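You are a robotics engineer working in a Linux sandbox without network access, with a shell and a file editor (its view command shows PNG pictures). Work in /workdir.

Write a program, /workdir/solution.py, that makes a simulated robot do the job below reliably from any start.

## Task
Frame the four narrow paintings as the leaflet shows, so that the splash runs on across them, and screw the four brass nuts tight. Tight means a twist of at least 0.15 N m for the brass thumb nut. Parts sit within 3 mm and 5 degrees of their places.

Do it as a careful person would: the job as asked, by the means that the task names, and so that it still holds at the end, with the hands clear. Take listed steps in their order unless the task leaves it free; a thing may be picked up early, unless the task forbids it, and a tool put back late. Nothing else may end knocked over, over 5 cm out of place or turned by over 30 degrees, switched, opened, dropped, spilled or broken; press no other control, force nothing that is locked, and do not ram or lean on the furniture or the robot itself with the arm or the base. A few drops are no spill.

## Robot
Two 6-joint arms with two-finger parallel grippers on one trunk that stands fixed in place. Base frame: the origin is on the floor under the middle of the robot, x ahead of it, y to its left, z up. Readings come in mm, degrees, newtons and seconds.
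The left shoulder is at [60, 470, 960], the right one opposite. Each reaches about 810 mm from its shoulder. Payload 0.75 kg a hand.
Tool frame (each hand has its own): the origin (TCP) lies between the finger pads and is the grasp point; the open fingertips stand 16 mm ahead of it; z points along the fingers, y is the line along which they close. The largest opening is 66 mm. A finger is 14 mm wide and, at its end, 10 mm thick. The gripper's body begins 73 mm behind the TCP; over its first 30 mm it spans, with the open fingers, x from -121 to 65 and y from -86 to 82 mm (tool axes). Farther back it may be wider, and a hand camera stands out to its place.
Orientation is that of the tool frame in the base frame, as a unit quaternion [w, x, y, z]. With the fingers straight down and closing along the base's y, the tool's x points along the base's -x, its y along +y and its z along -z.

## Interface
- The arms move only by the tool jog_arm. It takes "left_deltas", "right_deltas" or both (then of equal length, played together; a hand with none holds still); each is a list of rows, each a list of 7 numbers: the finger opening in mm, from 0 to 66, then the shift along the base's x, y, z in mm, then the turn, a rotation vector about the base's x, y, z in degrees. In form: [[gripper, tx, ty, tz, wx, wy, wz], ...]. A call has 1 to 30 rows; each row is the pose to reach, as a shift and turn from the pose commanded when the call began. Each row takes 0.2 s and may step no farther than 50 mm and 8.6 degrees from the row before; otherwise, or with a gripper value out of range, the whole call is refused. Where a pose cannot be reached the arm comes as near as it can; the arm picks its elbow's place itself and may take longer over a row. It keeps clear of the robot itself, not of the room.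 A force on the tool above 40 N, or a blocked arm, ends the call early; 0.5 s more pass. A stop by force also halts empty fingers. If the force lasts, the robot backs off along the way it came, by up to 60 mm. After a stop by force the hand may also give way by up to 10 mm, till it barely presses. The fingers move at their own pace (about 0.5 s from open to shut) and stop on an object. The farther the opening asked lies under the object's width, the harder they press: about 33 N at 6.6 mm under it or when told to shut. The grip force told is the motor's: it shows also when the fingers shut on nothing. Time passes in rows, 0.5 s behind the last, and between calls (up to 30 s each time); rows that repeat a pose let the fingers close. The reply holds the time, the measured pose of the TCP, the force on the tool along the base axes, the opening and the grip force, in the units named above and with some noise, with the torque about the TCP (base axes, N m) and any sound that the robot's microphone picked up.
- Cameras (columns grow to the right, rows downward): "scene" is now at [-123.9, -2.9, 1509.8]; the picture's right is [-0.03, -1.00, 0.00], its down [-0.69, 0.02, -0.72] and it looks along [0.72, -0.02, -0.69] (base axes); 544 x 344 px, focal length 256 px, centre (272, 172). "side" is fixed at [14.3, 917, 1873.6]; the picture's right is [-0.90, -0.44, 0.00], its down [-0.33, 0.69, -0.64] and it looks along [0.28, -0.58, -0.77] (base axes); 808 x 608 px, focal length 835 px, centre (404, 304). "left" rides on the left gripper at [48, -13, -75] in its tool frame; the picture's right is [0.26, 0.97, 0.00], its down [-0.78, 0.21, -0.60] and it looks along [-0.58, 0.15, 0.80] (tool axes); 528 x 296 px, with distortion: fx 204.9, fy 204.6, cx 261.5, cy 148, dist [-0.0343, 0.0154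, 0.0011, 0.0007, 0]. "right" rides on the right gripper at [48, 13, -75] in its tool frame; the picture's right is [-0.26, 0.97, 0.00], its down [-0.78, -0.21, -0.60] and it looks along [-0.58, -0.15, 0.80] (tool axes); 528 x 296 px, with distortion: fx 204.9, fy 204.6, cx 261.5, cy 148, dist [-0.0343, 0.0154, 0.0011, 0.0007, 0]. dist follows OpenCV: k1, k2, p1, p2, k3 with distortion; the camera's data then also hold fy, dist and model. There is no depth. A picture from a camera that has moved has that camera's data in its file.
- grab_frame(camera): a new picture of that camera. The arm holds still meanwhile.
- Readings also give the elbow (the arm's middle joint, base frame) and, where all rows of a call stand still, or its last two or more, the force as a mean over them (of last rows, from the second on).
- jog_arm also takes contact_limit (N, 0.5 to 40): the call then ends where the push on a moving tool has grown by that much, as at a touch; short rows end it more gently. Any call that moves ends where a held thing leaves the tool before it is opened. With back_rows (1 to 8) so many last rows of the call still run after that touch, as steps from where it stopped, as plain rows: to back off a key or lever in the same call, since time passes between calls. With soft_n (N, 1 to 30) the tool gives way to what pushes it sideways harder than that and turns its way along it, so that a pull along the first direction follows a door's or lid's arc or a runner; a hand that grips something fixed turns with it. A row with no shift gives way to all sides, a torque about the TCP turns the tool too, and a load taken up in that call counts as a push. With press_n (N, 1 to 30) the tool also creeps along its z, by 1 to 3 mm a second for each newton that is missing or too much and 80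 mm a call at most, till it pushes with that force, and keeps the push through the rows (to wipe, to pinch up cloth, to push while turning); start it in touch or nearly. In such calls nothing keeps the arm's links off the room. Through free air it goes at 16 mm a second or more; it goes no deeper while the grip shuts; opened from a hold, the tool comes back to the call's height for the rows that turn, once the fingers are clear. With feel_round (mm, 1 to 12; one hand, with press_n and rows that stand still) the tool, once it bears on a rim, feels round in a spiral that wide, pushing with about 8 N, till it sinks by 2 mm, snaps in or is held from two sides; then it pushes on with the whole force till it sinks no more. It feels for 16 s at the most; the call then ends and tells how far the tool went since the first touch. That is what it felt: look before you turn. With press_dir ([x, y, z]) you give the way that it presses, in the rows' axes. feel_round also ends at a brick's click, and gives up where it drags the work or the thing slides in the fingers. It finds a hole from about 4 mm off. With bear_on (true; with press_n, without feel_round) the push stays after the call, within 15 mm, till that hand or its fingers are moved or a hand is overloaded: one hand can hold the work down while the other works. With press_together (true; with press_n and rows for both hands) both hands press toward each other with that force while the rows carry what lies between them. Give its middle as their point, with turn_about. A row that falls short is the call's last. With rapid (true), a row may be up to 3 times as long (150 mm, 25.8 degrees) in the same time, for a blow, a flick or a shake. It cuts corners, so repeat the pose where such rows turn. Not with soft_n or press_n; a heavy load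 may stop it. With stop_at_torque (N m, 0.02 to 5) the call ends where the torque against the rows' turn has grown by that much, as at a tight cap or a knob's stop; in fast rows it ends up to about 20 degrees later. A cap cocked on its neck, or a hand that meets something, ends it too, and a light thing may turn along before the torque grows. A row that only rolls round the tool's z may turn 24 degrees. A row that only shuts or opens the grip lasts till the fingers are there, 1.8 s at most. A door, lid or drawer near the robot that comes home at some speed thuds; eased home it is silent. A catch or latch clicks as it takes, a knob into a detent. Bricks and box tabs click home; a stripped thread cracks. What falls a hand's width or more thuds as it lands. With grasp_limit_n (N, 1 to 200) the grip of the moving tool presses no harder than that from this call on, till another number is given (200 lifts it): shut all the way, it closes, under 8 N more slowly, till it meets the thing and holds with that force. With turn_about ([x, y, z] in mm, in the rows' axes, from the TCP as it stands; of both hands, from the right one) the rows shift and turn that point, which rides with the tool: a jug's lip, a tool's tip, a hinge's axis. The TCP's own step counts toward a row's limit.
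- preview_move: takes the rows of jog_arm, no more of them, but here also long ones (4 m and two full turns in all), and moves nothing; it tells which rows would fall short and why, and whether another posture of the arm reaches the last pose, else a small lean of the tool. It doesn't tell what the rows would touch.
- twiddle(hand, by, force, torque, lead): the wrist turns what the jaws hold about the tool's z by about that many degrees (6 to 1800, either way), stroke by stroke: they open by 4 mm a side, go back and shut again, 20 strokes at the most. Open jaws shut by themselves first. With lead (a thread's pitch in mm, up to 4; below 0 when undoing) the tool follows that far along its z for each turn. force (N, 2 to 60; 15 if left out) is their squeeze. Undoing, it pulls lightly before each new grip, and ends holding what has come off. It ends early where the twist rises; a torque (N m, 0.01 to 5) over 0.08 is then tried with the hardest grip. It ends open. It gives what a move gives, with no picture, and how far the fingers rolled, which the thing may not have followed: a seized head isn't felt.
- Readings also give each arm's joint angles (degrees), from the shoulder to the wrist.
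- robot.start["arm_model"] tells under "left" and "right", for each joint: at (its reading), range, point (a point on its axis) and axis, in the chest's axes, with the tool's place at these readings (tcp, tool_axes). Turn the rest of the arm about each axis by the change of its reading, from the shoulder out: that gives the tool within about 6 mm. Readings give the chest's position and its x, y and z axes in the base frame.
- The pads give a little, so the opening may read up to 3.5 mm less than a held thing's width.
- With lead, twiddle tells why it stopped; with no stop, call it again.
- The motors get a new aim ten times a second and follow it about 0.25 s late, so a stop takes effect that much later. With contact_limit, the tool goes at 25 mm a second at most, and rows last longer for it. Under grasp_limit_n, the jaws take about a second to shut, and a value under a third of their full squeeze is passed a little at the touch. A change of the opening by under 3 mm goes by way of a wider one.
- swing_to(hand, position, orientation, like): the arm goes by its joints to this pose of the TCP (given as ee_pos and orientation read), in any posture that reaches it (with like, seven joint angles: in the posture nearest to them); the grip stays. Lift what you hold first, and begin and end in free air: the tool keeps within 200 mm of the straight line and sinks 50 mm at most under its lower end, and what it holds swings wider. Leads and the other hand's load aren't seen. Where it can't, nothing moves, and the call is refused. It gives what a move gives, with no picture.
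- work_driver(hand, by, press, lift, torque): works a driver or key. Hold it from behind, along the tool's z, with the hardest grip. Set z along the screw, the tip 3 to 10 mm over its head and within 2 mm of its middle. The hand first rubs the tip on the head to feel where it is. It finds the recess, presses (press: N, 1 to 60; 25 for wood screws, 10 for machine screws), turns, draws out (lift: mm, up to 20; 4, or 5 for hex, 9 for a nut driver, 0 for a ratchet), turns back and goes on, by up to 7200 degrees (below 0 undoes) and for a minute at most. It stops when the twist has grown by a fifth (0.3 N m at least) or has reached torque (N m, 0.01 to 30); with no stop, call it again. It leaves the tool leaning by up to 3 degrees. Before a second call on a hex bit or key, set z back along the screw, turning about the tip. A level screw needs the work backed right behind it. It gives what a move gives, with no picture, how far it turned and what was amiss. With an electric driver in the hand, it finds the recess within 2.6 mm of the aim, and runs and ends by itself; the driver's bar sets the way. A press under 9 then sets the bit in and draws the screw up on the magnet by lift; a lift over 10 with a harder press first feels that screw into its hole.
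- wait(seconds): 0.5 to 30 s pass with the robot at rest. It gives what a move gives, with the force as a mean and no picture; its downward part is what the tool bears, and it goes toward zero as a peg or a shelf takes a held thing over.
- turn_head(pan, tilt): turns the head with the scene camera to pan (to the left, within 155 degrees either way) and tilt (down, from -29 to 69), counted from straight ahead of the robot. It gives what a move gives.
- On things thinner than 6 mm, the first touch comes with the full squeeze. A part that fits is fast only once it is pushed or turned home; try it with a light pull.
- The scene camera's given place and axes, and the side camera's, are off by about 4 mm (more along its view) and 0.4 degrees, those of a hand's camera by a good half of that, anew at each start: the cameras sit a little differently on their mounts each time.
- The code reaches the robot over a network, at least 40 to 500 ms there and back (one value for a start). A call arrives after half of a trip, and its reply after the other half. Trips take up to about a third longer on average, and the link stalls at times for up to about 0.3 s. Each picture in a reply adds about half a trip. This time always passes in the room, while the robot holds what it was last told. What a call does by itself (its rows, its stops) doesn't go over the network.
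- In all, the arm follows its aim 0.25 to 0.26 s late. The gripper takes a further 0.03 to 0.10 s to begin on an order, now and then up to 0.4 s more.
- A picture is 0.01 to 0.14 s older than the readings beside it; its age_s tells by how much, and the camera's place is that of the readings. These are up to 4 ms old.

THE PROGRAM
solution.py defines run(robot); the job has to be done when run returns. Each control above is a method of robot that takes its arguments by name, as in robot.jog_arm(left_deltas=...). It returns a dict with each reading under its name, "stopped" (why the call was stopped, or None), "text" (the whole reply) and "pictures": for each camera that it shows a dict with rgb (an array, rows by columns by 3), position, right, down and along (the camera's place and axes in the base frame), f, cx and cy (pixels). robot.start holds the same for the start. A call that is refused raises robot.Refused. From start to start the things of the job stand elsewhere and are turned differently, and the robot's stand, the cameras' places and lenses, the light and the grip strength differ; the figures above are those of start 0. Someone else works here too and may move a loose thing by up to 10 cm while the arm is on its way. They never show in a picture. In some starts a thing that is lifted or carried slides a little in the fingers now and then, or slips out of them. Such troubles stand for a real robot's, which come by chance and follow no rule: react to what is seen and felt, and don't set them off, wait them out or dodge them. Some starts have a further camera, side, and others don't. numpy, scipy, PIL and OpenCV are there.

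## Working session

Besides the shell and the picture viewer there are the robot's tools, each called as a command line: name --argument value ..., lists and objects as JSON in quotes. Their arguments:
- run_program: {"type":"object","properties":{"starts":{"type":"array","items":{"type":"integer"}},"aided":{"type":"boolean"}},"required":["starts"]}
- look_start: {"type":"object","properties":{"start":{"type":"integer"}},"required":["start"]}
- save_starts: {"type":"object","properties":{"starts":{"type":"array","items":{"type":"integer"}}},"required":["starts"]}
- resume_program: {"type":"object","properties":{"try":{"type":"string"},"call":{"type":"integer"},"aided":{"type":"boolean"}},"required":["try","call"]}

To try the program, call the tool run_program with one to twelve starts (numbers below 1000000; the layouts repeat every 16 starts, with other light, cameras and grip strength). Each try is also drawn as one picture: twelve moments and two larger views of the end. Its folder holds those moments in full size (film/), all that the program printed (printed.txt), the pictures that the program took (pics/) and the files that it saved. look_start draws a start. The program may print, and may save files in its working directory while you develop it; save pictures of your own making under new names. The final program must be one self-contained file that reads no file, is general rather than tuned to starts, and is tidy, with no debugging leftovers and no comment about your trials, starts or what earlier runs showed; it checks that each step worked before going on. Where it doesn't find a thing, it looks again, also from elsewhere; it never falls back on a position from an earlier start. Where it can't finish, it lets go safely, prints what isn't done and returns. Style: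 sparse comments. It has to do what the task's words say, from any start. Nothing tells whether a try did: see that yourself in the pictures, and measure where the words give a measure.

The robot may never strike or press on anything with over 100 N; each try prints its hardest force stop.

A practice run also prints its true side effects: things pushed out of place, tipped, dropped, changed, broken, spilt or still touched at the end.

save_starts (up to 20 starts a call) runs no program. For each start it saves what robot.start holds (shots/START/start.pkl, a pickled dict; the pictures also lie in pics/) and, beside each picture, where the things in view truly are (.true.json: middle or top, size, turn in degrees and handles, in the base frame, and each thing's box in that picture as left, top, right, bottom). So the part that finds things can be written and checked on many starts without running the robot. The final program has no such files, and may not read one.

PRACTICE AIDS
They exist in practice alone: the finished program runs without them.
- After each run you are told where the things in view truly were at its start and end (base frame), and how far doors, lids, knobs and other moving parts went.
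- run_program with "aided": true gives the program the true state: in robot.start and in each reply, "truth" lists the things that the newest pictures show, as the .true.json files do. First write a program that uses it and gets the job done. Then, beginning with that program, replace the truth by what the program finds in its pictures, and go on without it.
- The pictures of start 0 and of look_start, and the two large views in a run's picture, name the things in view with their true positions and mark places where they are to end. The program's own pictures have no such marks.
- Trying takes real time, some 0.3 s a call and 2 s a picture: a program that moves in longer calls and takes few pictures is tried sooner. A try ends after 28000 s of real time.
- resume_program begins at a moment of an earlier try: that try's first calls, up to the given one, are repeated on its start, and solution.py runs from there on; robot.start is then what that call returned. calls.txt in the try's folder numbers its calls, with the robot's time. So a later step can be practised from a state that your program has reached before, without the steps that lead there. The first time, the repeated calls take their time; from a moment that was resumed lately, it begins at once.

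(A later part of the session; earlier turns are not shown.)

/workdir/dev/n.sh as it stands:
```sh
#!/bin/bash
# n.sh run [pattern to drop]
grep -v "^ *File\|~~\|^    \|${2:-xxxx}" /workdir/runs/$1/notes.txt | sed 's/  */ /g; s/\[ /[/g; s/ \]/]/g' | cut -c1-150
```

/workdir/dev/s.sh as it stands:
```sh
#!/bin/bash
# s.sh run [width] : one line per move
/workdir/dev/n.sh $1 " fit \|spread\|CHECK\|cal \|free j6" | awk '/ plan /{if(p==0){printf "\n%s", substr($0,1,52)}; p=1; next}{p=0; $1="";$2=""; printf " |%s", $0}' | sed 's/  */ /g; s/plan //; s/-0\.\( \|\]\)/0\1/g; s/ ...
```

```bash
cd /workdir && cp -r dev/src dev/src_018 && for s in 1 8; do echo "== $s"; dev/s.sh 018_start$s 420; done
```

```text
== 1

[41 69] block right>(329,7,751,90) p0 o27 r0 c1 | 0.5 0 16 -0.2 15.7 |d -0.4 0 3.6 0.2 4.2 |d 0 -0.1 1.3 -0.1 1 | put [1.6 -0.2 2 0.2 2.7 0.1]
[74 125] block right p10 o27 r0 c2 at [430 -31 | -2.4 -0.6 13.9 -0.6 13.3 |d 0 -0.5 3.9 -0.5 3.9 |d 0.1 0.3 1.1 0.2 1.2 | put [-0.1 0.1 0.8 0 0.4 -0.1]
[97 159] block right p0 o27 r0 c1 at [314 -255 | -1.1 -0.9 15.1 -0.7 14.5 |d 0 -0.2 4 -0.4 4.3 |d 0.2 0.3 0.6 0.2 0.5 | put [-0.2 -0.1 1.1 0.1 0.4 0]
[120 189] block right p0 o27 r0 c1 at [584 -24 | -0.6 -0.7 14.7 -0.5 14.6 |d -1.1 -1.1 3.7 -1.1 3.4 m0.82 |d 0.3 -0.2 0.6 -0.2 0.5 | put [-0.1 0 0.7 0 0.3 0]
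[139 214] painting left>(359,8,767,90) p0 o37 r | -1.7 2 16.3 1.4 16.1 |d -0.7 -1 5.4 -0.7 5.8 m0.89 |d 0.2 0.3 0.1 0.4 0.2 | put [0.4 0.4 -0.2 0 -0.8 0.1]
[173 274] painting left p10 o37 r0 c3 at [636 | -1.4 1.3 15.8 1.8 15 |d -0.6 -0.1 4.9 -0.2 5.9 |d -0.3 -0.3 0.3 -0.5 0.4 | put [-2.8 -0.1 1.4 -0.1 -1.9 -0.1]
[194 306] painting left p0 o37 r0 c1 at [299 2 | 1.1 2.4 17.7 2 18.9 |d -0.3 0.8 4.1 0.7 4.1 m0.86 |d 0.9 -0.3 0 -0.3 -0.3 m0.81 | put [-0.6 0.2 0.1 0 -0.4 0.3]
[217 339] painting left p0 o37 r0 c1 at [487 2 | 0.9 0.3 12.9 0.4 14.6 |d -0.4 0.2 4.6 -0.3 4.3 |d 0.6 -0.5 -0.3 0.1 0 | put [-1.6 -0.2 0.6 0 -2 0]
[239 375] long rail right p10 o114 r0 c3 at [55 | -1.7 0.5 37.8 1.7 47.9 |d -0.4 0 25.9 1.7 31.8 |d -1.4 1.1 20.4 1.4 17.3 |d -1.5 0.2 7.3 0.5 3.9 |d -0.4 0 1.9 0 0.6 | put [0.3 0.5 0.7 -0.5 0.2 -0.2]
[265 413] long rail right p20 o114 r-7 c7 at [6 | -5.8 -0.8 41.7 -8 30.1 |d -1.8 0.2 33.3 -8 22.7 |w 0.2 -2.5 33.6 -7.1 14.3 |w 0.4 -3.7 33.3 -12 19.9 |w 1.6 -1.9 32.8 -11.2 18.5 | STOP jog_arm stopped in row 4 (right hand): the held thing left the tool; the commanded pose is now the measured one | TROUBLE the right arm stopped in row 4 (right hand): the held thing left the tool; the commanded pose is now the measure

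== 8

[40 77] block right p10 o27 r0 c1 at [432 -624 | 0.1 -1 13.4 -1 13.3 |d -0.3 0 3.1 0.1 3.2 |d -0.3 0.3 0.6 0.3 0.7 | put [-0.3 0 1.2 0 0.5 0]
[61 115] block right p0 o27 r0 c1 at [321 -355 | -0.8 -0.5 15.8 -0.6 15.5 |d -0.1 -0.2 3.1 -0.4 3 |d 0 -0.1 0.7 -0.1 0.5 | put [-0.2 0.3 1.5 0.3 0.8 -0.1]
[82 150] block right p0 o27 r0 c1 at [393 -376 | -0.7 0.1 12.7 -0.1 12.3 |d 0.3 0.2 4.1 0.1 4 |d 0 -0.1 0.5 -0.1 0.5 | put [-0.3 -0.3 1.2 0 0.5 -0.1]
[100 178] block right p0 o27 r0 c1 at [459 -35 | 0.7 0.4 14.9 0.7 14.9 |d -0.1 -0.1 5.1 -0.2 5 |d 0.1 0 0.8 -0.2 0.6 m0.88 | put [-0.1 0 0.8 0.2 0.4 -0.1]
[119 209] painting left>(365,-25,767,90) p0 o37 | -1.7 -0.5 16.6 -1 16.5 m0.87 |d -0.7 -0.3 4.8 -0.9 5.8 |d 0.4 -0.1 -0.6 0.1 0.3 | put [-1.9 0.3 0.8 0.1 -2.2 0.2] | TROUBLE no painting can be reached | TROUBLE no painting can be reached | TROUBLE no painting can be reached | TROUBLE no painting can be reached | Traceback (most recent call last): | painting can be reached | 
```

```bash
cd /workdir && for s in 3 13; do echo "== $s"; dev/s.sh 018_start$s 900 | tail -n +9; done
```

```text
== 3
[219 381] painting left p0 o37 r0 c1 at [491 2 | -0.6 1.4 14.3 1.1 15.8 |d -0.8 0.7 6.1 0.6 6.7 |d -0.2 -0.3 2 -0.4 1.5 | put [-1 0.3 -0.6 -0.2 -2.3 -0.1]
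[240 411] long rail right p10 o114 r0 c2 at [55 | 0.6 -0.4 37 0.9 47.1 |d -0.1 0.2 25.4 1 34.1 |d 0.2 -0.2 22.1 0.2 19.4 |d -0.8 0 10.1 0.2 8.6 |d 0 -0.3 0.1 -0.4 2 | put [0.4 0.2 -0.2 -0.5 -0.2 -0.1]
[263 446] long rail right p10 o114 r-7 c6 at [6 | -1.7 0 33 0.5 42.6 |d -1.1 1 31.5 -3.4 30.1 |w -1.5 0.2 27.1 1.8 36.5 |d -1.8 0.8 24.5 -2.2 24.1 |d -1.2 0.6 13.2 -2.4 11.8 |d -1.1 0.1 3.3 -2.5 3.5 |d -0.9 0 0.1 -2.5 3.3 |w -0.4 -1.5 -1.1 -0.9 8.6 |w -0.5 -1.4 -0.9 -3 3.2 m0.89 | put [0.4 -0.2 -0.6 -0.4 -0.5 0.1]
[298 509] short rail right p28 o68 r-7 c9 at [3 | -1.4 -1.1 23.3 -0.9 31.1 |d 1.4 0 13.3 -1 24.3 |d 0.3 0 12.4 -0.3 11.6 |d 1.6 0.7 6 0.8 15 |w 0 -0.2 2.8 0 5.2 | put [0.2 0 -1.3 0.2 -0.4 0.2]
[324 554] short rail right p0 o68 r0 c1 at [428 | -0.9 -1.3 24.6 -3 30.1 m0.88 |d 0.1 -0.8 14.1 0 19.1 m0.86 |d 0.1 -0.3 7.8 -0.1 7.5 m0.81 |d 0.3 -0.2 0.5 -0.1 -0.5 m0.81 | put [-0.5 -0.6 0.7 -0.4 0.2 0.3]
[347 588] nut left p10 o0 r0 c2 at [550 359 7 | -1.7 1.2 12.1 1.2 12.1 m0.83 |d -1.1 -0.5 6.6 -0.5 6.6 m0.81 |w 1.5 0.6 4.4 0.6 4.4 | put [0.1 0.2 1.6 0 -3.2 0] m0.68 | roll 0.1 STOPPED j6 -54 op 19.4 tq 08 F [-4 2 1] [501.4 102.1 801.5] [498 98 784] y131 t0 [405 -50 765] y-88 t0 | roll 0.22 STOPPED j6 130 op 19.5 tq 05 F [-8 6 0] [501 104.7 795.3] [498 98 784] y108 t0 [405 -49 765] y-88 t0 | put [0 -0.2 4 0 -3 0] m0.83
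[397 724] nut left>(347,-4,771,-59) p0 o3 r0 c1 | 0.6 0.2 15.1 0.2 15.2 |d 2.4 0.6 8.1 0.6 8.2 |w 1.2 0 1.9 0 1.9 | put [0.3 0 -0.7 -0.1 -0.1 0] m0.88 | roll 0.1 STOPPED j6 67 op 19.4 tq -0.15 F [1 0 0] [510.8 -187.4 798.9] [498 98 784] y108 t0 [406 -49 765] y-88 t0 | roll 0.22 STOPPED j6 -143 op 19.6 tq 08 F [0 0 0] [508.6 -188.2 794.2] [498 98 784] y108 t0 [405 -49 765] y-88 t0 | put [0.3 0.1 -1.5 0 0.1 0] m0.70
[458 905] nut left p0 o3 r0 c2 at [543 447 74 | -0.4 1.6 13.5 1.6 13.5 m0.67 |d 0.6 0.3 6.7 0.3 6.8 m0.72 |w 2 -0.3 5.2 -0.3 5.2 m0.68 | put [-0.1 0.1 -0.6 0 0 0] m0.35
[480 958] nut left p0 o3 r0 c1 at [307 96 782 | TROUBLE a nut is not where it was
[487 970] nut right p10 o0 r0 c4 at [530 -196 | TROUBLE a nut is not where it was
[494 983] nut right p10 o0 r0 c5 at [531 -195 | TROUBLE a nut is not where it was
[501 995] nut right p10 o0 r0 c4 at [531 -195 | TROUBLE a nut is not where it was | Traceback (most recent call last): | nut is not where it was | 

== 13
[232 393] painting left p0 o37 r0 c1 at [535 3 | 10 -1.6 12.9 -1.6 11.9 |d 0.2 -0.3 8.4 -0.6 10 |d 1.2 -0.6 8.9 -0.7 10 |w -0.9 0.8 1.8 0.6 1.6 | put [-1.3 0.6 -1.9 -0.1 -2.5 0]
[254 427] painting left p0 o37 r0 c2 at [449 1 | 13.5 -1.5 14.1 -3.3 11.8 |d 2.8 -1.3 10.4 -1.3 11.2 |w -1.3 0.9 4.6 0.9 3.9 |d 0.6 0.1 -0.8 0.2 -0.4 | put [-0.4 -0.1 -1.7 -0.2 -2.4 0]
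[277 460] long rail left p28 o114 r0 c5 at [595 | 0.5 -0.5 37.2 -2.3 46 |d -0.5 -0.7 24.6 -1.6 33.7 |d -0.5 -0.5 22 -2.3 19.4 |d -1.1 -0.2 11.3 -1.5 7.3 |d 0 0.9 0.5 0.4 0.2 | put [-0.6 -0.1 -0.7 0.1 -0.5 -0.1]
[299 490] long rail left p28 o114 r15 c11 at [6 | -1.6 -0.7 36.5 -0.7 44.4 |d -1.1 -0.8 28.2 0.1 32.8 |d -0.7 0.2 21.1 -1.8 26.3 |w -0.1 -0.3 18.8 0.2 4.3 |d -0.8 -0.4 7.1 -0.3 2.3 |d 0 0.3 0.1 -0.3 2.1 | put [0.9 0.3 -0.8 -0.1 -0.2 -0.4]
[326 532] short rail right>(388,10,771,90) p0 o | 0.1 0 25.2 -0.4 36.3 |d 0.2 0.1 14.8 -0.4 25.3 |d 0.3 -0.4 14.4 -0.6 15.8 |d -0.3 -0.5 13.2 -0.7 7.2 |w -0.8 -0.7 13.2 -1 0.6 |w 0 -1 11.4 -1.6 -0.1 m0.89 |w 0.2 -1.2 10.9 -2.1 0.1 m0.87 |w 0.7 -1.3 11.1 -2.2 0.3 m0.83 |w 0.4 -0.1 11.2 -1 0.3 |w -0.4 0.6 5.2 -0.2 0.7 | put [-0.1 0.4 -0.2 -0.1 -0.2 -0.3]
[378 639] short rail right p0 o68 r0 c1 at [470 | -1.5 -0.3 26.1 -3.9 26.6 |d 1.2 -0.8 12.7 -0.6 24 |d 0.1 -0.5 13.6 0 12.9 |d 1.2 0.3 11.1 1.2 10 |w -0.5 -0.9 3.9 -0.3 0.6 | put [-0.8 1.1 4.4 0 -0.9 0.2] m0.85
[404 682] short rail right p0 o68 r0 c3 at [445 | -1.2 -0.3 26.7 -3.7 25.4 |d 1 -0.4 14.1 -0.7 25.1 |d 1 0.4 13.4 0.8 14.2 |d 1.1 -0.5 2.3 -0.6 2.6 | put [-2.8 0.9 2.6 -0.5 0.7 0.1]
[429 713] nut left p0 o3 r0 c2 at [466 480 74 | -0.2 0.2 12.5 0.2 12.5 m0.77 |d 1.3 -0.3 7.2 -0.3 7.4 m0.73 |w 0.3 0.4 4.3 0.3 4.5 m0.78 | put [0.1 0.4 -1.5 0.1 -0.1 0] | roll 0.1 STOPPED j6 -75 op 19.6 tq -0.10 F [-3 1 0] [546.7 185.2 799.4] [548 180 784] y79 t0 [449 37 765] y-91 t0 | roll 0.22 STOPPED j6 141 op 19.5 tq 09 F [4 -2 1] [545 187.5 792.3] [547 181 784] y61 t0 [449 38 765] y-91 t0 | put [-0.5 -0.3 3 0.1 2.8 0]
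[490 863] nut left>(388,10,771,-59) p0 o3 r0 c1 | STOP jog_arm stopped in row 8 (left hand): the held thing left the tool; the commanded pose is now the measured one | TROUBLE the left arm stopped in row 8 (left hand): the held thing left the tool; the commanded pose is now the measured one
[502 889] nut left>(388,10,771,-59) p0 o3 r0 c1 | -0.2 -0.1 12.9 -0.1 12.9 |d 0.5 0 4.8 0 4.8 | put [0.1 0 0.7 0 -3.2 0] m0.80 | TROUBLE a nut was not gripped well
[550 987] nut left>(388,10,771,-59) p0 o3 r6 c1 | TROUBLE a nut is not where it was
[557 1001] nut left>(388,10,771,-59) p0 o3 r0 c | TROUBLE a nut is not where it was | Traceback (most recent call last): | nut is not where it was | 
```

```bash
cd /workdir && for s in 36 43; do echo "== $s"; dev/s.sh 018_start$s 1000 | tail -n +6; done
```

```text
== 36
[114 186] block right p0 o27 r0 c1 at [311 -25 | TROUBLE no block can be reached
[121 200] block right p0 o27 r0 c1 at [311 -25 | -0.4 -0.6 14 -0.4 13.8 |d -0.3 -0.1 4.6 -0.2 4.4 |d 0.2 0.1 0.6 0 0.4 | put [-0.3 0 2.1 0 1.4 0]
[144 232] block right p0 o27 r0 c1 at [359 -23 | -0.3 -1.6 13.8 -1.2 13.8 |d 0.1 -0.1 4.2 -0.1 4.1 |d 0.3 0.4 1.1 0.3 0.7 | put [0 0 1.2 0 0.6 -0.1]
[165 260] painting left>(368,-8,767,89) p0 o37 | 0.5 1.8 16.3 2.5 16 |d -0.9 -0.7 3.4 -0.4 3.2 |d -0.5 0 -0.7 0.2 0.5 | put [-2.3 -0.1 0.9 0.1 -2 0.1]
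[202 321] painting left>(367,9,767,89) p10 o37 | -0.1 -0.5 13.9 -0.6 13 |d 0.9 0.4 8.6 0.2 9 |d 0.3 0 -0.5 -0.4 -0.3 | put [-2.7 0 0.7 0.1 -1.8 0.1]
[234 380] painting left p0 o37 r0 c1 at [334 2 | -1.5 0.7 14.7 0.9 13.8 m0.89 |d 0.6 -1.6 9.8 -1.1 10.3 |w -0.4 -0.3 2.7 0.1 2 | put [-0.3 1 0 -0.2 -0.2 0]
[259 422] painting left p0 o37 r0 c1 at [499 2 | -2.1 -0.3 17.5 0.6 16.5 |d -0.3 0.1 6 -0.2 5.4 |d 0.2 -1 0.4 -0.7 0.6 | put [-1.1 0 -0.2 -0.1 -2 0]
[279 448] long rail left p20 o114 r0 c4 at [563 | -0.6 -1.6 36.6 -1.6 46 |d -0.4 -1.1 26.1 -2.8 35.5 |d -0.2 -0.2 23.2 0.6 21.3 |d 0.4 -0.3 12.6 0.3 9.1 |d -0.6 0 0.8 0 0.3 | put [-0.2 1.4 -2.7 1 -1.1 -0.1]
[304 481] long rail right p0 o114 r0 c3 at [316 | -0.7 0.4 37 -1.7 44.5 m0.76 |d -0.8 0.5 26.2 -0.3 31.2 m0.81 |d 0.1 -0.3 21.7 0 27.1 m0.77 |w 1.4 -1.1 21.9 -2.2 20 m0.80 |d 1.3 -0.9 10.9 -2.2 11.1 m0.72 |d 0.5 -0.5 2.1 -1.6 2.1 m0.70 | put [-0.8 -0.8 -0.5 -0.5 -0.6 0.1]
[334 531] long rail left p20 o114 r7 c7 at [610 | -0.6 0.8 35.7 1.8 44.8 m0.62 |d -0.9 0 32.4 0 33.4 m0.59 |w 0.2 -2.5 28 -1.6 29.5 m0.60 |d -0.2 -2.1 20.7 -0.9 22.8 m0.58 |w -2.4 3.5 12.7 -0.2 7.3 m0.51 |d -0.4 0.6 1.4 0.1 0.3 m0.56 | put [2.2 -0.2 -1.9 -0.5 -0.5 0.2]
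[367 606] short rail right>(350,-12,771,89) p0 | -2.5 -1 24.4 -0.4 34.4 |d 0.9 0.4 15.8 0.2 25.8 |d 0.1 -0.1 15.3 0 14.9 |d 0 -0.1 4.1 -0.8 4.6 |d 0.2 -0.6 1.5 -1 0.2 | put [-0.7 -0.1 0.7 0 0.5 -0.1]
[404 674] short rail right p0 o68 r0 c1 at [430 | -1.2 -1.7 25.7 -1.3 35.6 m0.85 |d 0.6 -0.8 12.9 -1.5 24.2 m0.82 |d 0.1 -0.6 13.7 -0.8 13.9 m0.75 |d -0.5 -1.4 0.9 -1.8 1.7 m0.74 | put [-0.1 -0.9 0.4 -0.2 0.1 0]
[428 714] nut left p0 o3 r0 c2 at [349 474 74 | -1.3 -0.6 12 -0.6 12 |d 1.2 0.3 3.4 0.3 3.4 | put [-0.6 0.2 4.8 0.1 -6.4 0] m0.85
[446 742] nut left p0 o3 r0 c1 at [509 140 78 | -0.6 -0.5 11.5 -0.5 11.5 |d -1 -0.9 6.8 -0.9 6.8 |w 1.8 0.8 3.1 0.8 3.1 | put [0.1 0.3 1.4 0 -3.2 0] m0.85 | roll 0.1 STOPPED j6 -57 op 19.8 tq -0.18 F [3 -3 1] [504.5 143.6 797.3] [566 176 754] y170 t0 [400 -6 766] y-90 t0 | roll 0.22 STOPPED j6 146 op 19.7 tq 05 F [6 -5 7] [505.2 144.1 794.8] [566 176 754] y170 t0 [401 -5 765] y-90 t0 | put [0.2 -0.8 8.3 0.2 6.1 0] m0.72 | TROUBLE a nut did not get tight
[506 882] nut left p0 o3 r0 c2 at [279 427 74 | -0.9 -1.1 17 -1.1 17 |d 2.3 -1.2 14.3 -1.2 14.3 |w 2.5 -1.9 13.3 -1.9 13.3 |w 1.7 -0.5 12.7 -0.5 12.7 |w 3.4 -1.5 13.7 -1.5 13.8 |w -4.5 -1.6 18.4 -1.6 18.3 |w 5.2 -0.2 15.4 -0.2 15.5 |w 3.5 -3.2 14 -3.2 14 | TROUBLE a nut does not go in
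[545 971] nut left p0 o3 r0 c2 at [279 429 74 | -1.4 -0.4 18.4 -0.4 18.2 |d -1.2 -0.4 18 -0.4 18 |w 5.8 -1.1 14.7 -1.1 14.8 |w 3.9 -0.6 14.7 -0.6 14.9 |w 5.3 -1.3 14.1 -1.3 14.2 |w 0 -0.7 15 -0.7 15.1 |w 1.7 2 17.3 2 17.3 |w 4.9 -3.5 15.3 -3.5 15.3 | TROUBLE a nut does not go in
[583 1057] nut left p0 o3 r0 c2 at [280 429 7 | -2.6 0.3 14.4 0.3 14.5 |d -0.5 -0.4 15.4 -0.4 15.4 |w 3.7 -1.5 14.2 -1.5 14.2 |w -0.3 -0.8 15 -0.8 15 |w 5.2 -1 14 -0.9 14 |w -0.7 -1 13.2 -1 13.2 |w 2 1.1 13 1.1 13 |w 2 -2.4 13.7 -2.4 13.8 | TROUBLE a nut does not go in | Traceback (most recent call last): | nut does not go in | 

== 43
[116 195] block right p0 o27 r0 c1 at [452 -15 | -1.9 -0.8 13.5 -0.6 12.8 |d 0.1 -0.3 4.2 -0.3 4.4 |d 0.2 0.2 1.1 0 1 | put [2 0.4 5 0.1 -3.5 0.2] m0.88
[138 222] block left p10 o27 r0 c1 at [402 2 | -0.5 0.4 15.6 0.5 15.1 m0.89 |d -0.7 -0.3 4.2 -0.4 4.1 |d -0.6 -0.6 2.2 -0.6 1.7 | put [1.4 -0.4 1.3 0.2 2.3 0]
[157 250] painting left p0 o37 r0 c1 at [407 3 | 0.6 -0.6 17.9 -0.7 17.7 |d -0.5 0.8 4.3 0.4 3.9 |d 0 -0.6 0.3 -0.9 0.8 | put [0.1 -0.8 1 -0.1 -0.6 -0.1]
[177 276] painting left p0 o37 r0 c1 at [571 3 | -0.4 1.2 15.9 0.4 15.4 |d -0.6 0.8 3.8 0.4 3.7 |d 0.1 -0.3 -0.1 -0.3 0.5 m0.87 | put [0.3 -0.3 0.8 -0.1 -0.4 0.2]
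[198 303] painting left p0 o37 r0 c1 at [321 3 | -0.9 0.7 16.7 0.4 15.1 |d 0.5 -0.4 9.3 0 9.9 |w -0.3 0.2 3.6 0.4 4 | put [-0.5 0.9 0.7 -0.1 -0.2 -0.5]
[222 340] painting left p0 o37 r0 c1 at [486 3 | -0.4 -0.2 13.5 -0.2 15.2 |d 1.2 -0.4 8.9 -0.6 10.1 |d 1.3 -0.5 8.8 -0.6 10 |w -0.4 0.5 3.8 0.6 3.8 | put [-0.5 0.6 0.9 0 0.2 0.2]
[243 372] long rail left p0 o114 r0 c2 at [552 | -0.3 -1.2 37.4 -2.4 48.5 |d -0.6 0.3 25.5 1.7 34.5 |d -0.1 0.6 23.5 1.4 20 |d 0.2 0 13 1.6 7.6 |d 0.1 0.2 1.8 1.2 1.5 | put [0.4 0.2 0 0.3 0.4 0.1]
[269 404] long rail left p10 o114 r0 c4 at [600 | -0.6 0.9 37.6 -1.1 51 |d 0.3 -0.8 26.7 -0.5 46.2 |d 0 0 27.5 2.8 37.7 |d 0 0.1 27.6 3 38.5 |w 0.1 -0.7 27.1 0.3 28.5 |d -0.7 -0.6 14.7 0.7 14.9 |d -0.3 -0.2 2.4 0.6 1.3 | put [-0.7 0.2 0.4 0 -0.1 -0.4]
[298 444] short rail right>(342,25,771,89) p0 o | -0.2 0.7 24.3 0.7 35.1 |d -0.5 -0.3 17.1 0.1 27.3 |d -0.1 -1 15.7 -1.1 16 |d -0.1 -1 5 -1.3 12.6 |w 3.2 -0.9 5.9 -2.6 8.8 m0.12 |d -0.1 1.2 -0.8 0.5 -0.1 | put [-0.3 -0.6 -0.2 0 -0.2 0]
[339 512] short rail right p0 o68 r0 c1 at [430 | -0.4 -0.7 25.1 -2.4 31.8 |d 1.3 -0.4 14.8 -0.4 25.5 |d 0.4 0 15.2 0 14.7 |d 0.2 -1.5 3.6 -0.6 4 |d 0.9 -0.5 -1.5 0.1 -0.5 | put [-1.3 -0.1 1.8 0 1 0.1]
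[367 551] nut left p0 o3 r0 c2 at [473 585 74 | 0.1 0.5 13 0.5 13 |d 1 0.9 5.4 0.9 5.4 | put [0.2 0 0.9 0 -3.2 0] m0.81 | roll 0.1 STOPPED j6 -54 op 19.8 tq -0.23 F [-2 2 -1] [509.2 238.7 797.5] [510 234 784] y85 t0 [407 93 765] y-92 t0 | roll 0.22 STOPPED j6 154 op 19.8 tq 07 F [2 -1 1] [509.4 239 794.6] [510 235 784] y85 t0 [408 94 765] y-92 t0 | put [1.1 -0.5 -0.3 0.1 -2.9 0] m0.74 | TROUBLE a stud is out of reach
[447 730] nut left>(343,0,771,-59) p0 o3 r0 c13 | -1.4 0.3 9.6 0.3 9.6 m0.88 |d 1.2 0.2 4.6 0.2 4.6 m0.87 | put [0.1 -0.2 0.6 0.1 -3.3 0] m0.83 | roll 0.1 STOPPED j6 -1 op 19.7 tq 03 F [2 2 -4] [493.7 -67.8 797.6] [493 -71 795] y-62 t1 [410 82 768] y-95 t1 | roll 0.1 STOPPED j6 -1 op 19.5 tq 01 F [4 4 -3] [493.3 -70 793.9] [494 -71 789] y-179 t0 [410 81 766] y-95 t0 | roll 0.1 STOPPED j6 -128 op 19.4 tq 07 F [-7 -6 0] [493.8 -71 793.3] [492 -73 784] y-118 t0 [409 80 765] y-95 t0 | roll 0.17 STOPPED j6 -138 op 19.8 tq 09 F [-12 -10 -1] [493.2 -71.8 793.8] [491 -74 785] y-134 t0 [409 79 766] y-96 t0 | put [0.5 -0.4 2.4 0 3.1 0] m0.69
[518 908] nut left p0 o3 r0 c2 at [595 521 74 | -0.9 0.3 14.5 0.3 14.5 m0.76 |d 0.6 -0.1 7.7 -0.1 7.7 m0.76 |w 1 -0.5 5.1 -0.5 5.2 | put [0 0.4 3.2 -0.1 -3.2 0] m0.86 | roll 0.1 STOPPED j6 -56 op 19.7 tq -0.12 F [-1 1 0] [324.2 234.9 795] [517 213 784] y82 t0 [407 78 765] y-95 t0 | roll 0.22 STOPPED j6 143 op 19.6 tq -0.13 F [1 1 1] [324.9 235 793.9] [518 213 784] y82 t0 [407 79 765] y-96 t0 | put [0.2 -0.5 0.1 0.2 -3 0] m0.87
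[569 1058] nut left p10 o0 r0 c3 at [541 232 | TROUBLE a nut is not where it was
[578 1072] nut left p0 o3 r0 c3 at [543 226 7 | TROUBLE a nut is not where it was
[587 1085] nut left p10 o0 r0 c3 at [543 226 | TROUBLE a nut is not where it was
[594 1096] nut left p10 o0 r0 c3 at [543 226 | TROUBLE a nut is not where it was | Traceback (most recent call last): | nut is not where it was | 
```

```bash
cd /workdir && cat dev/show.py; cat dev/lib.py; cat dev/t_ck.py; cat dev/moves.py; dev/n.sh 018_start1 "spread" | awk -F'[][ ]' '$2>=258' | head -60
```

```text
# show.py run start call,call,... [scale] [cols] [raw]: pictures with the fits drawn in
exec(open('/workdir/dev/lib.py').read())
os.system('rm -f /workdir/pics/m.png'); n=(int(sys.argv[1]),int(sys.argv[2])); L=load(n); ims=[]
scale=float(sys.argv[4]) if len(sys.argv)>4 else 1.5; cols=int(sys.argv[5]) if len(sys.argv)>5 else 2
for c in map(int,sys.argv[3].split(',')):
    v=[v for v in L['views'] if v['n']==c][0]; w=view_of(n,v); items=[]
    for i,f in enumerate(f for f in L['fits'] if f['n']==c):
        items+=[(k,f['pose']@p,[(255,0,0),(0,255,0),(0,0,255),(255,0,255)][i%4]) for k,p in f['members']]
    if not v['side'] and len(sys.argv)<=6: items+=[(k,T,(0,255,255)) for k,T,s in v['parts']]
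    ims.append(draw(w,items if len(sys.argv)<=6 else [],scale))
os.system('rm -f /workdir/pics/m.png'); mont(ims,'/workdir/pics/m.png',cols)
import glob,pickle,json,sys,os
from PIL import Image
exec(''.join(open(f).read() for f in sorted(glob.glob('/workdir/dev/src/*.py'))))
np.set_printoptions(precision=2,suppress=True,linewidth=200)
sys.path.insert(0,'/workdir/dev'); from mont import mont
KIND={'frame backboard':'board','mounting block':'block','narrow painting':'painting','long frame rail':'long rail','short frame rail':'short rail','brass thumb nut':'nut'}
def rundir(n): return '/workdir/runs/%03d_start%d'%n
def load(n): return pickle.load(open(rundir(n)+'/log.pkl','rb'))
TINTS={}
def view_of(n,v):
    pic=dict(v['pic']); pic['rgb']=np.array(Image.open(picfile(n,v['n'])).convert('RGB'))
    w=View(pic,v['camera'].copy())
    if v['side']: w.cover_fingers(v['tool'],v['opening'],4)
    w.bench=b=Bench(flat(*(v['mat'][0]+(140,450)),0)); key=(n,v['side'])
    TINTS[key]=max(TINTS.get(key,(1,(.14,.17))),w.mat_tint(b.ground(b.mat)),key=lambda t:t[0])
    w.sort_colours(v.get('tint',TINTS[key][1]),b.ground(b.area)); return w
def draw(w,items,scale=2,gamma=.8):
    a=cv2.resize((255*(w.rgb/255)**gamma).astype(np.uint8),None,fx=scale,fy=scale,interpolation=cv2.INTER_CUBIC)
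    for kind,T,col in items:
        sh=SHAPES.get(kind,FINGERTIP)
        for k,e in sh.outline(apply(inv(T),w.eye)):
            P=apply(T,e[:,:3])
            for u in w.project(P[w.sees(P)]): cv2.circle(a,tuple(int(x) for x in np.round((u+.5)*scale-.5)),0 if scale<2 else 1,col,-1)
    return Image.fromarray(a)
def things(s):
    th={}
    for f in glob.glob(f'/workdir/shots/{s%16}/pics/*.true.json'):
        for t in json.load(open(f))['things']: th[(t['name'],tuple(t['centre']))]=t
    return list(th.values())
def true_parts(s,board):
    T=things(s); b=[t for t in T if 'board' in t['name']][0]['centre']; out=[]
    for t in T:
        k=KIND[t['name']]
        out.append((k,board@flat(t['centre'][0]-b[0],t['centre'][1]-b[1],t['centre'][2]-t['size'][2]/2-746 if not t['tilt'] else t['centre'][2]-SHAPES[k].height/2-746,t['yaw']+90*(k in('painting','board'))),t['tilt']))
    return out
RUNS10=[(10,s) for s in (19,22,23,24,27,29)]
class Ax:
    C=dict(k=(0,0,0),c=(0,190,190),y=(200,170,0),r=(255,0,0),m=(255,0,255),b=(0,0,255),g=(0,160,0))
    def __init__(s,xr,yr,w=520,h=400,step=(.2,.2)):
        s.a=np.full((h,w,3),255,np.uint8); s.xr,s.yr,s.w,s.h=xr,yr,w,h
        for x in np.arange(np.ceil(xr[0]/step[0])*step[0],xr[1],step[0]): u=s.uv(x,0)[0]; cv2.line(s.a,(u,0),(u,h),(215,)*3); cv2.putText(s.a,'%g'%round(x,3),(u,h-3),0,.35,(0,0,0))
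        for y in np.arange(np.ceil(yr[0]/step[1])*step[1],yr[1],step[1]): v=s.uv(0,y)[1]; cv2.line(s.a,(0,v),(w,v),(215,)*3); cv2.putText(s.a,'%g'%round(y,3),(0,v),0,.35,(0,0,0))
    def uv(s,x,y): return int((x-s.xr[0])/(s.xr[1]-s.xr[0])*s.w),int((s.yr[1]-y)/(s.yr[1]-s.yr[0])*s.h)
    def plot(s,X,Y,c='k',r=1):
        for x,y in zip(X,Y): cv2.circle(s.a,s.uv(x,y),r,s.C[c],-1)
    def im(s): return Image.fromarray(s.a)

@functools.cache
def _pics(n):
    files=sorted((f for f in glob.glob(rundir(n)+'/pics/*.png') if not os.path.basename(f).startswith('000')),key=lambda f:int(os.path.basename(f).split('_')[0]))
    calls=[v['n'] for v in load(n)['views']]
    return dict(zip(calls,files[-len(calls):]))
def picfile(n,call): return _pics(n)[call]
exec(open('/workdir/dev/lib.py').read())
class R: start=pickle.load(open('/workdir/shots/0/start.pkl','rb'))
def job_of(run,n):
    job=Job(R); state=pickle.load(open('/workdir/runs/%s/ck_%s.pkl'%(run,n),'rb'))
    for a,d in zip(job.arms,state.pop('arms')): a.__dict__.update(d)
    job.parts=[Part(**d) for d in state.pop('parts')]; job.__dict__.update(state); job.bench=Bench(job.bench); return job
def desc(m):
    G=m.grasp; tip=apply(G,[(3.6,0,15.7)])[0]
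    return '%s%s p%d o%d r%d c%.0f'%(m.arm.side[0].upper(),'' if m.final else '>(%d,%d,%d,%d)'%(*m.goal[:3,3],yaw_of(m.goal)),round(tilt_of(G)),abs(tip[0]),m.roll,m.cost)
exec(open('/workdir/dev/lib.py').read())
n=(int(sys.argv[1]),int(sys.argv[2])); L=load(n); a,b=int(sys.argv[3]),int(sys.argv[4])
M={m['n']:m for m in L['moves']}
for c,name,kw,r in L['log']:
    if a<=c<=b:
        side='left' if 'left_deltas' in kw or kw.get('hand')=='left' else 'right'
        s='%d %s %s rows %d t %.1f op %.1f F %s'%(c,name[:4],side[0],len(kw.get(side+'_deltas',[])),r['time'],r[side+'_opening'],np.array(r[side+'_contact_force']).round())
        if c in M: m=M[c]; s+=' goal %s err %s %s dq %s'%(m['goal'][:3,3].round(),(m['got']-m['goal'])[:3,3].round(1),rotvec(m['got']@inv(m['goal'])).round(1),(m['q']-m['want']).round(1))
        print(s,r['stopped'] or '')
[258 406] d
[259 406] fit long rail m 0.86 e 0.75 n 391 d [0.2 -0.1 -0.5 -1. 0.1 -0.1] sd [0.2 0.1 0.4 0.5 0.2 0.1]
[259 406] fit long rail m 0.75 e 0.38 n 385 d [4.1 -0.1 -0.4 -0.8 0.1 -0.1] sd [0.3 0.1 0.5 0.6 0.2 0.1]
[259 406] fit long rail m 0.68 e 0.22 n 382 d [-3. -0.3 -0.8 -0.6 0.1 -0.1] sd [0.5 0.2 0.6 0.6 0.2 0.1]
[259 406] fit long rail m 0.86 e 0.77 n 392 d [0.4 -0.3 4.1 -1. 0.1 -0.1] sd [0.2 0.1 0.4 0.5 0.2 0.1]
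[259 406] fit long rail m 0.86 e 0.74 n 391 d [0.2 -0.1 -0.5 -1. -3.9 -0.2] sd [0.2 0.1 0.4 0.5 0.2 0.1]
[259 406] fit long rail m 0.86 e 0.75 n 391 d [0.1 -0.1 -0.4 -0.9 4.1 -0.1] sd [0.2 0.1 0.4 0.5 0.2 0.1]
[259 406] fit long rail m 0.54 e 0.26 n 403 d [3.2 -0. -0.1 -0.2 -0.1 0.] sd [0.5 0.2 0.6 0.7 0.2 0.1]
[259 406] fit long rail m 0.68 e 0.58 n 368 d [-3.1 -0.3 -0.8 -1.1 0.4 -0.2] sd [0.5 0.2 0.6 0.6 0.2 0.1]
[259 406] fit board m 1.00 e 1.00 n 543 d [-0.5 -0.1 0.3 0.1 0. -0.2] sd [0.2 0.1 0.2 0.1 0.1 0.1]
[259 406] > -1.5 0.2 7.3 0.5 3.9 m1.00
[260 408] d
[261 408] fit long rail m 0.92 e 0.90 n 390 d [-0.1 0.1 0.2 -0.4 0.5 -0.1] sd [0.2 0.1 0.4 0.5 0.2 0.1]
[261 408] fit board m 1.00 e 1.00 n 516 d [0.4 0.9 0.1 -0. 0. -0.] sd [0.2 0.1 0.2 0.1 0.1 0.1]
[261 408] > -0.4 -0.0 1.9 0.0 0.6 m1.00
[265 413] fit board m 0.98 e 0.94 n 802 d [1.1 0.2 -0.2 0.1 -0. 0.6] sd [0.3 0.1 0.2 0.1 0.1 0.1]
[265 413] fit long rail m 1.00 e 1.00 n 252 d [0.3 0.5 0.7 -0.5 0.2 -0.2] sd [1.3 0.3 2.3 0.7 0.9 0.1]
[265 413] put [0.3 0.5 0.7 -0.5 0.2 -0.2] m1.00
[265 413] CHECKPOINT 9 call 265
[265 413] plan long rail right p20 o114 r-7 c7 at [602. 2. 746.]
[267 416] fit long rail m 1.00 e 0.99 n 466 d [-1.2 1.1 -0.5 -0.5 -0.1 0.1] sd [0.4 0.2 0.7 0.5 0.2 0.1]
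[267 416] plan long rail right p20 o114 r-7 c7 at [604. 1. 745.]
[269 419] fit long rail m 0.98 e 0.97 n 526 d [-0.1 0.9 -0. 0.2 0. 0.1] sd [0.3 0.2 0.5 0.4 0.2 0.1]
[273 425] fit long rail m 0.75 e 0.92 n 391 d [0.9 0.7 1.2 1.8 7.5 -1.5] sd [0.3 0.2 0.5 0.5 0.7 0.2]
[273 425] fit long rail m 0.41 e 0.27 n 388 d [2.2 0.2 -0.8 0.9 2.4 -0.] sd [0.4 0.2 0.7 0.6 0.3 0.2]
[273 425] fit long rail m 0.80 e 0.97 n 388 d [-3.9 0.6 0.8 2. 8.2 -1.6] sd [0.3 0.2 0.5 0.5 0.7 0.2]
[273 425] fit long rail m 0.79 e 0.91 n 387 d [1.9 0.5 4.1 1. 9.1 -1.6] sd [0.3 0.2 0.5 0.5 0.7 0.2]
[273 425] fit long rail m 0.80 e 0.99 n 391 d [1.4 0.6 0.2 1.3 4.9 -1.7] sd [0.3 0.2 0.5 0.5 0.7 0.2]
[273 425] fit long rail m 0.74 e 0.85 n 390 d [1. 0.7 1.3 1.9 11.1 -1.4] sd [0.4 0.2 0.5 0.5 0.8 0.3]
[273 425] fit long rail m 0.38 e 0.19 n 370 d [0.5 0.2 -1.1 0.8 2. 0.] sd [0.5 0.2 0.7 0.6 0.3 0.2]
[273 425] fit long rail m 0.42 e 0.44 n 372 d [0.7 0.2 -1. 1. 3.1 -0.1] sd [0.5 0.2 0.7 0.6 0.3 0.2]
[273 425] fit board m 0.96 e 0.86 n 715 d [0.1 -2.1 0.4 -0.1 0.3 0.5] sd [0.3 0.3 0.3 0.1 0.1 0.1]
[275 427] fit long rail m 0.70 e 0.86 n 396 d [-0.8 -0. 2.2 0. 3.9 -0.8] sd [0.3 0.2 0.4 0.6 0.6 0.2]
[275 427] fit long rail m 0.45 e 0.33 n 390 d [0.1 -0.2 1.1 -0.1 3.6 -0.9] sd [0.5 0.1 0.6 0.7 0.4 0.2]
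[275 427] fit long rail m 0.74 e 0.87 n 397 d [-5.7 -0.1 2. 0. 4.2 -0.9] sd [0.3 0.2 0.4 0.6 0.3 0.2]
[275 427] fit long rail m 0.41 e 0.34 n 402 d [-1.5 -0.2 1.9 -0.3 2.6 -0.9] sd [0.5 0.1 0.6 0.7 0.5 0.2]
[275 427] fit long rail m 0.74 e 0.87 n 397 d [-0.8 -0.1 1.9 0. 0.2 -0.9] sd [0.3 0.2 0.4 0.6 0.3 0.2]
[275 427] fit long rail m 0.68 e 0.79 n 396 d [-0.8 0. 2.7 0.2 7. -0.6] sd [0.4 0.2 0.5 0.7 0.7 0.3]
[275 427] fit long rail m 0.37 e 0.20 n 374 d [-1.2 -0.1 0.2 0.4 2.3 -0.8] sd [0.6 0.2 0.7 0.8 0.8 0.2]
[275 427] fit long rail m 0.40 e 0.22 n 377 d [-3.4 -0.2 1. -0.3 4.1 -0.4] sd [0.6 0.2 0.5 0.8 0.5 0.3]
[275 427] fit board m 0.99 e 0.96 n 704 d [-1.2 0.1 -0.7 -0.1 0. 0.1] sd [0.3 0.4 0.2 0.1 0.1 0.1]
[275 427] > -5.8 -0.8 41.7 -8.0 30.1 m0.99
[281 437] d
[282 437] fit long rail m 0.76 e 0.93 n 380 d [0.4 0.2 -0.8 -0.1 4.7 -0.7] sd [0.3 0.1 0.4 0.6 0.3 0.2]
[282 437] fit long rail m 0.38 e 0.28 n 373 d [2.6 0.1 -1.8 0.6 1.7 -0.3] sd [0.6 0.2 0.6 0.7 1. 0.4]
[282 437] fit long rail m 0.79 e 0.94 n 379 d [-4.4 0.1 -1. -0. 4.6 -0.7] sd [0.3 0.1 0.4 0.6 0.3 0.2]
[282 437] fit long rail m 0.44 e 0.28 n 371 d [-1.5 -0.1 1.6 0.3 3.6 -0.9] sd [0.5 0.1 0.5 0.7 0.5 0.2]
[282 437] fit long rail m 0.76 e 0.91 n 380 d [0.3 0.2 -0.7 -0.1 0.7 -0.7] sd [0.3 0.1 0.4 0.6 0.3 0.2]
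[282 437] fit long rail m 0.77 e 0.93 n 381 d [0.4 0.2 -0.8 -0. 8.6 -0.7] sd [0.4 0.1 0.4 0.6 0.3 0.2]
[282 437] fit long rail m 0.35 e 0.24 n 356 d [-1. 0.1 -1.1 0.7 3.9 -0.6] sd [0.6 0.1 0.6 0.8 0.3 0.2]
[282 437] fit long rail m 0.36 e 0.29 n 362 d [-4.3 0.1 0.2 0.1 2.2 -0.1] sd [0.7 0.2 0.6 0.9 1. 0.4]
[282 437] fit board m 0.99 e 0.97 n 723 d [0.2 0.2 -0.3 -0.1 -0. 0.] sd [0.3 0.4 0.2 0.1 0.1 0.1]
[282 437] > -1.8 0.2 33.3 -8.0 22.7 m0.99
[284 446] w
[285 446] fit long rail m 0.75 e 0.82 n 361 d [-0.6 -0.3 1.6 -1.3 1.9 -0.5] sd [0.3 0.2 0.3 0.7 0.3 0.2]
[285 446] fit long rail m 0.41 e 0.32 n 369 d [2.6 -0.3 -1.5 -0.6 0.9 -0.3] sd [0.5 0.2 0.4 0.8 0.4 0.2]
[285 446] fit long rail m 0.76 e 0.84 n 368 d [-5.4 -0.3 1.5 -1.4 1.9 -0.6] sd [0.3 0.2 0.3 0.7 0.3 0.2]
[285 446] fit long rail m 0.44 e 0.34 n 369 d [-1.3 -0.4 2.5 -0.8 0.9 -0.4] sd [0.5 0.2 0.5 0.7 0.3 0.2]
[285 446] fit long rail m 0.71 e 0.93 n 348 d [1.1 -0.2 -1.3 -1.2 2.3 -0.1] sd [0.4 0.2 0.3 0.7 0.4 0.4]
[285 446] fit long rail m 0.73 e 0.92 n 350 d [0.2 -0.1 0.5 -1.2 7.1 0.1] sd [0.4 0.2 0.5 0.7 0.8 0.4]
```

```bash
cd /workdir && python dev/show.py 18 1 269,273,282,285 1.3 2 && python dev/moves.py 18 1 266 295
```

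```text
266 jog_ r rows 9 t 416.4 op 66.3 F [ 4.  2. -0.] goal [ 587. -151.  871.] err [ 0.5 -0.2 -0.9] [ 0.   0.1 -0.1] dq [-0.1  0.2 -0.1  0.1  0.   0. ] 
268 jog_ r rows 6 t 418.8 op 38.0 F [ 4.  2. -0.] goal [ 602. -115.  808.] err [-0.4 -0.5 -0.8] [-0.1  0.2  0. ] dq [-0.   0.1 -0.1 -0.   0.2  0. ] 
270 jog_ r rows 6 t 421.0 op 38.0 F [-12.  -6.   1.] goal [ 602. -115.  776.] err [1.1 0.4 7.2] [ 0.1 -0.3  0.2] dq [-0.  -0.5 -0.3 -0.1  0.6 -0.1] 
271 jog_ r rows 2 t 422.3 op 19.2 F [10.  6.  5.] 
272 jog_ r rows 8 t 424.6 op 19.2 F [-0.  0. -2.] goal [ 505. -111.  852.] err [ 1.2 -1.6 -1.5] [-0.   0.1 -0.9] dq [-0.2  0.   0.3 -0.  -0.4  0.7] 
274 jog_ r rows 4 t 427.2 op 19.5 F [-4. -2. -2.] goal [ 507. -117.  826.] err [ 0.6 -2.7  0.1] [-0.4  0.1 -0.4] dq [-0.2 -0.2  0.1 -0.5  0.1  0.6] 
276 jog_ r rows 3 t 429.7 op 19.5 F [ 2.  1. -2.] 
277 jog_ r rows 3 t 430.9 op 19.5 F [-4. -3. -2.] 
278 jog_ r rows 3 t 432.2 op 19.4 F [-0. -1. -1.] 
279 jog_ r rows 3 t 433.5 op 19.4 F [ 3.  2. -2.] 
280 jog_ r rows 3 t 434.8 op 19.4 F [-1. -1. -0.] 
281 jog_ r rows 6 t 436.6 op 19.8 F [-5. -3.  3.] goal [ 506. -116.  813.] err [ 1.  -0.5  6. ] [ 0.3 -0.  -0.9] dq [-0.1 -0.8  0.4  0.2 -0.2  0.7] 
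283 jog_ r rows 4 t 439.2 op 19.9 F [-2. -1. -1.] goal [ 506. -117.  823.] err [ 0.  -1.1 -0.8] [-0.4  0.4 -0.5] dq [ 0.  -0.1  0.1 -0.5 -0.1  0.9] 
284 jog_ r rows 30 t 445.9 op 19.9 F [9. 4. 3.] 
286 jog_ r rows 4 t 448.2 op 19.9 F [-4. -1. -1.] goal [ 506. -118.  823.] err [ 0.3 -2.8 -2.4] [-0.2  0.3 -0.7] dq [-0.2 -0.   0.5  0.1 -0.4  0.3] 
287 jog_ r rows 30 t 455.0 op 19.9 F [7. 4. 1.] 
289 jog_ r rows 4 t 457.4 op 19.9 F [ 3.  1. -1.] goal [ 507. -116.  822.] err [ 1.9 -2.  -0.7] [-0.2  0.3 -0.7] dq [-0.2  0.1 -0.1 -0.2 -0.1  0.7] 
290 jog_ r rows 30 t 464.1 op 19.9 F [0. 2. 0.] 
292 jog_ r rows 4 t 466.7 op 0.1 F [2. 1. 0.] stopped in row 4 (right hand): the held thing left the tool; the commanded pose is now the measured one
293 jog_ r rows 2 t 467.9 op 6.2 F [-1.  0.  1.] 
294 jog_ r rows 4 t 469.4 op 6.2 F [-0. -0. -1.] goal [ 507. -119.  845.] err [-0.  -0.3 -3.3] [-0.2  0.3 -0.5] dq [ 0.   0.2  0.2 -0.  -0.4  0.3] 
295 jog_ r rows 16 t 473.3 op 65.9 F [-1.  1. -1.] goal [ 250. -570.  960.] err [-0.4 -0.1 -2.8] [-0.1 -0.  -0.4] dq [-0.   0.1  0.5 -0.1 -0.7  0.5] 
```

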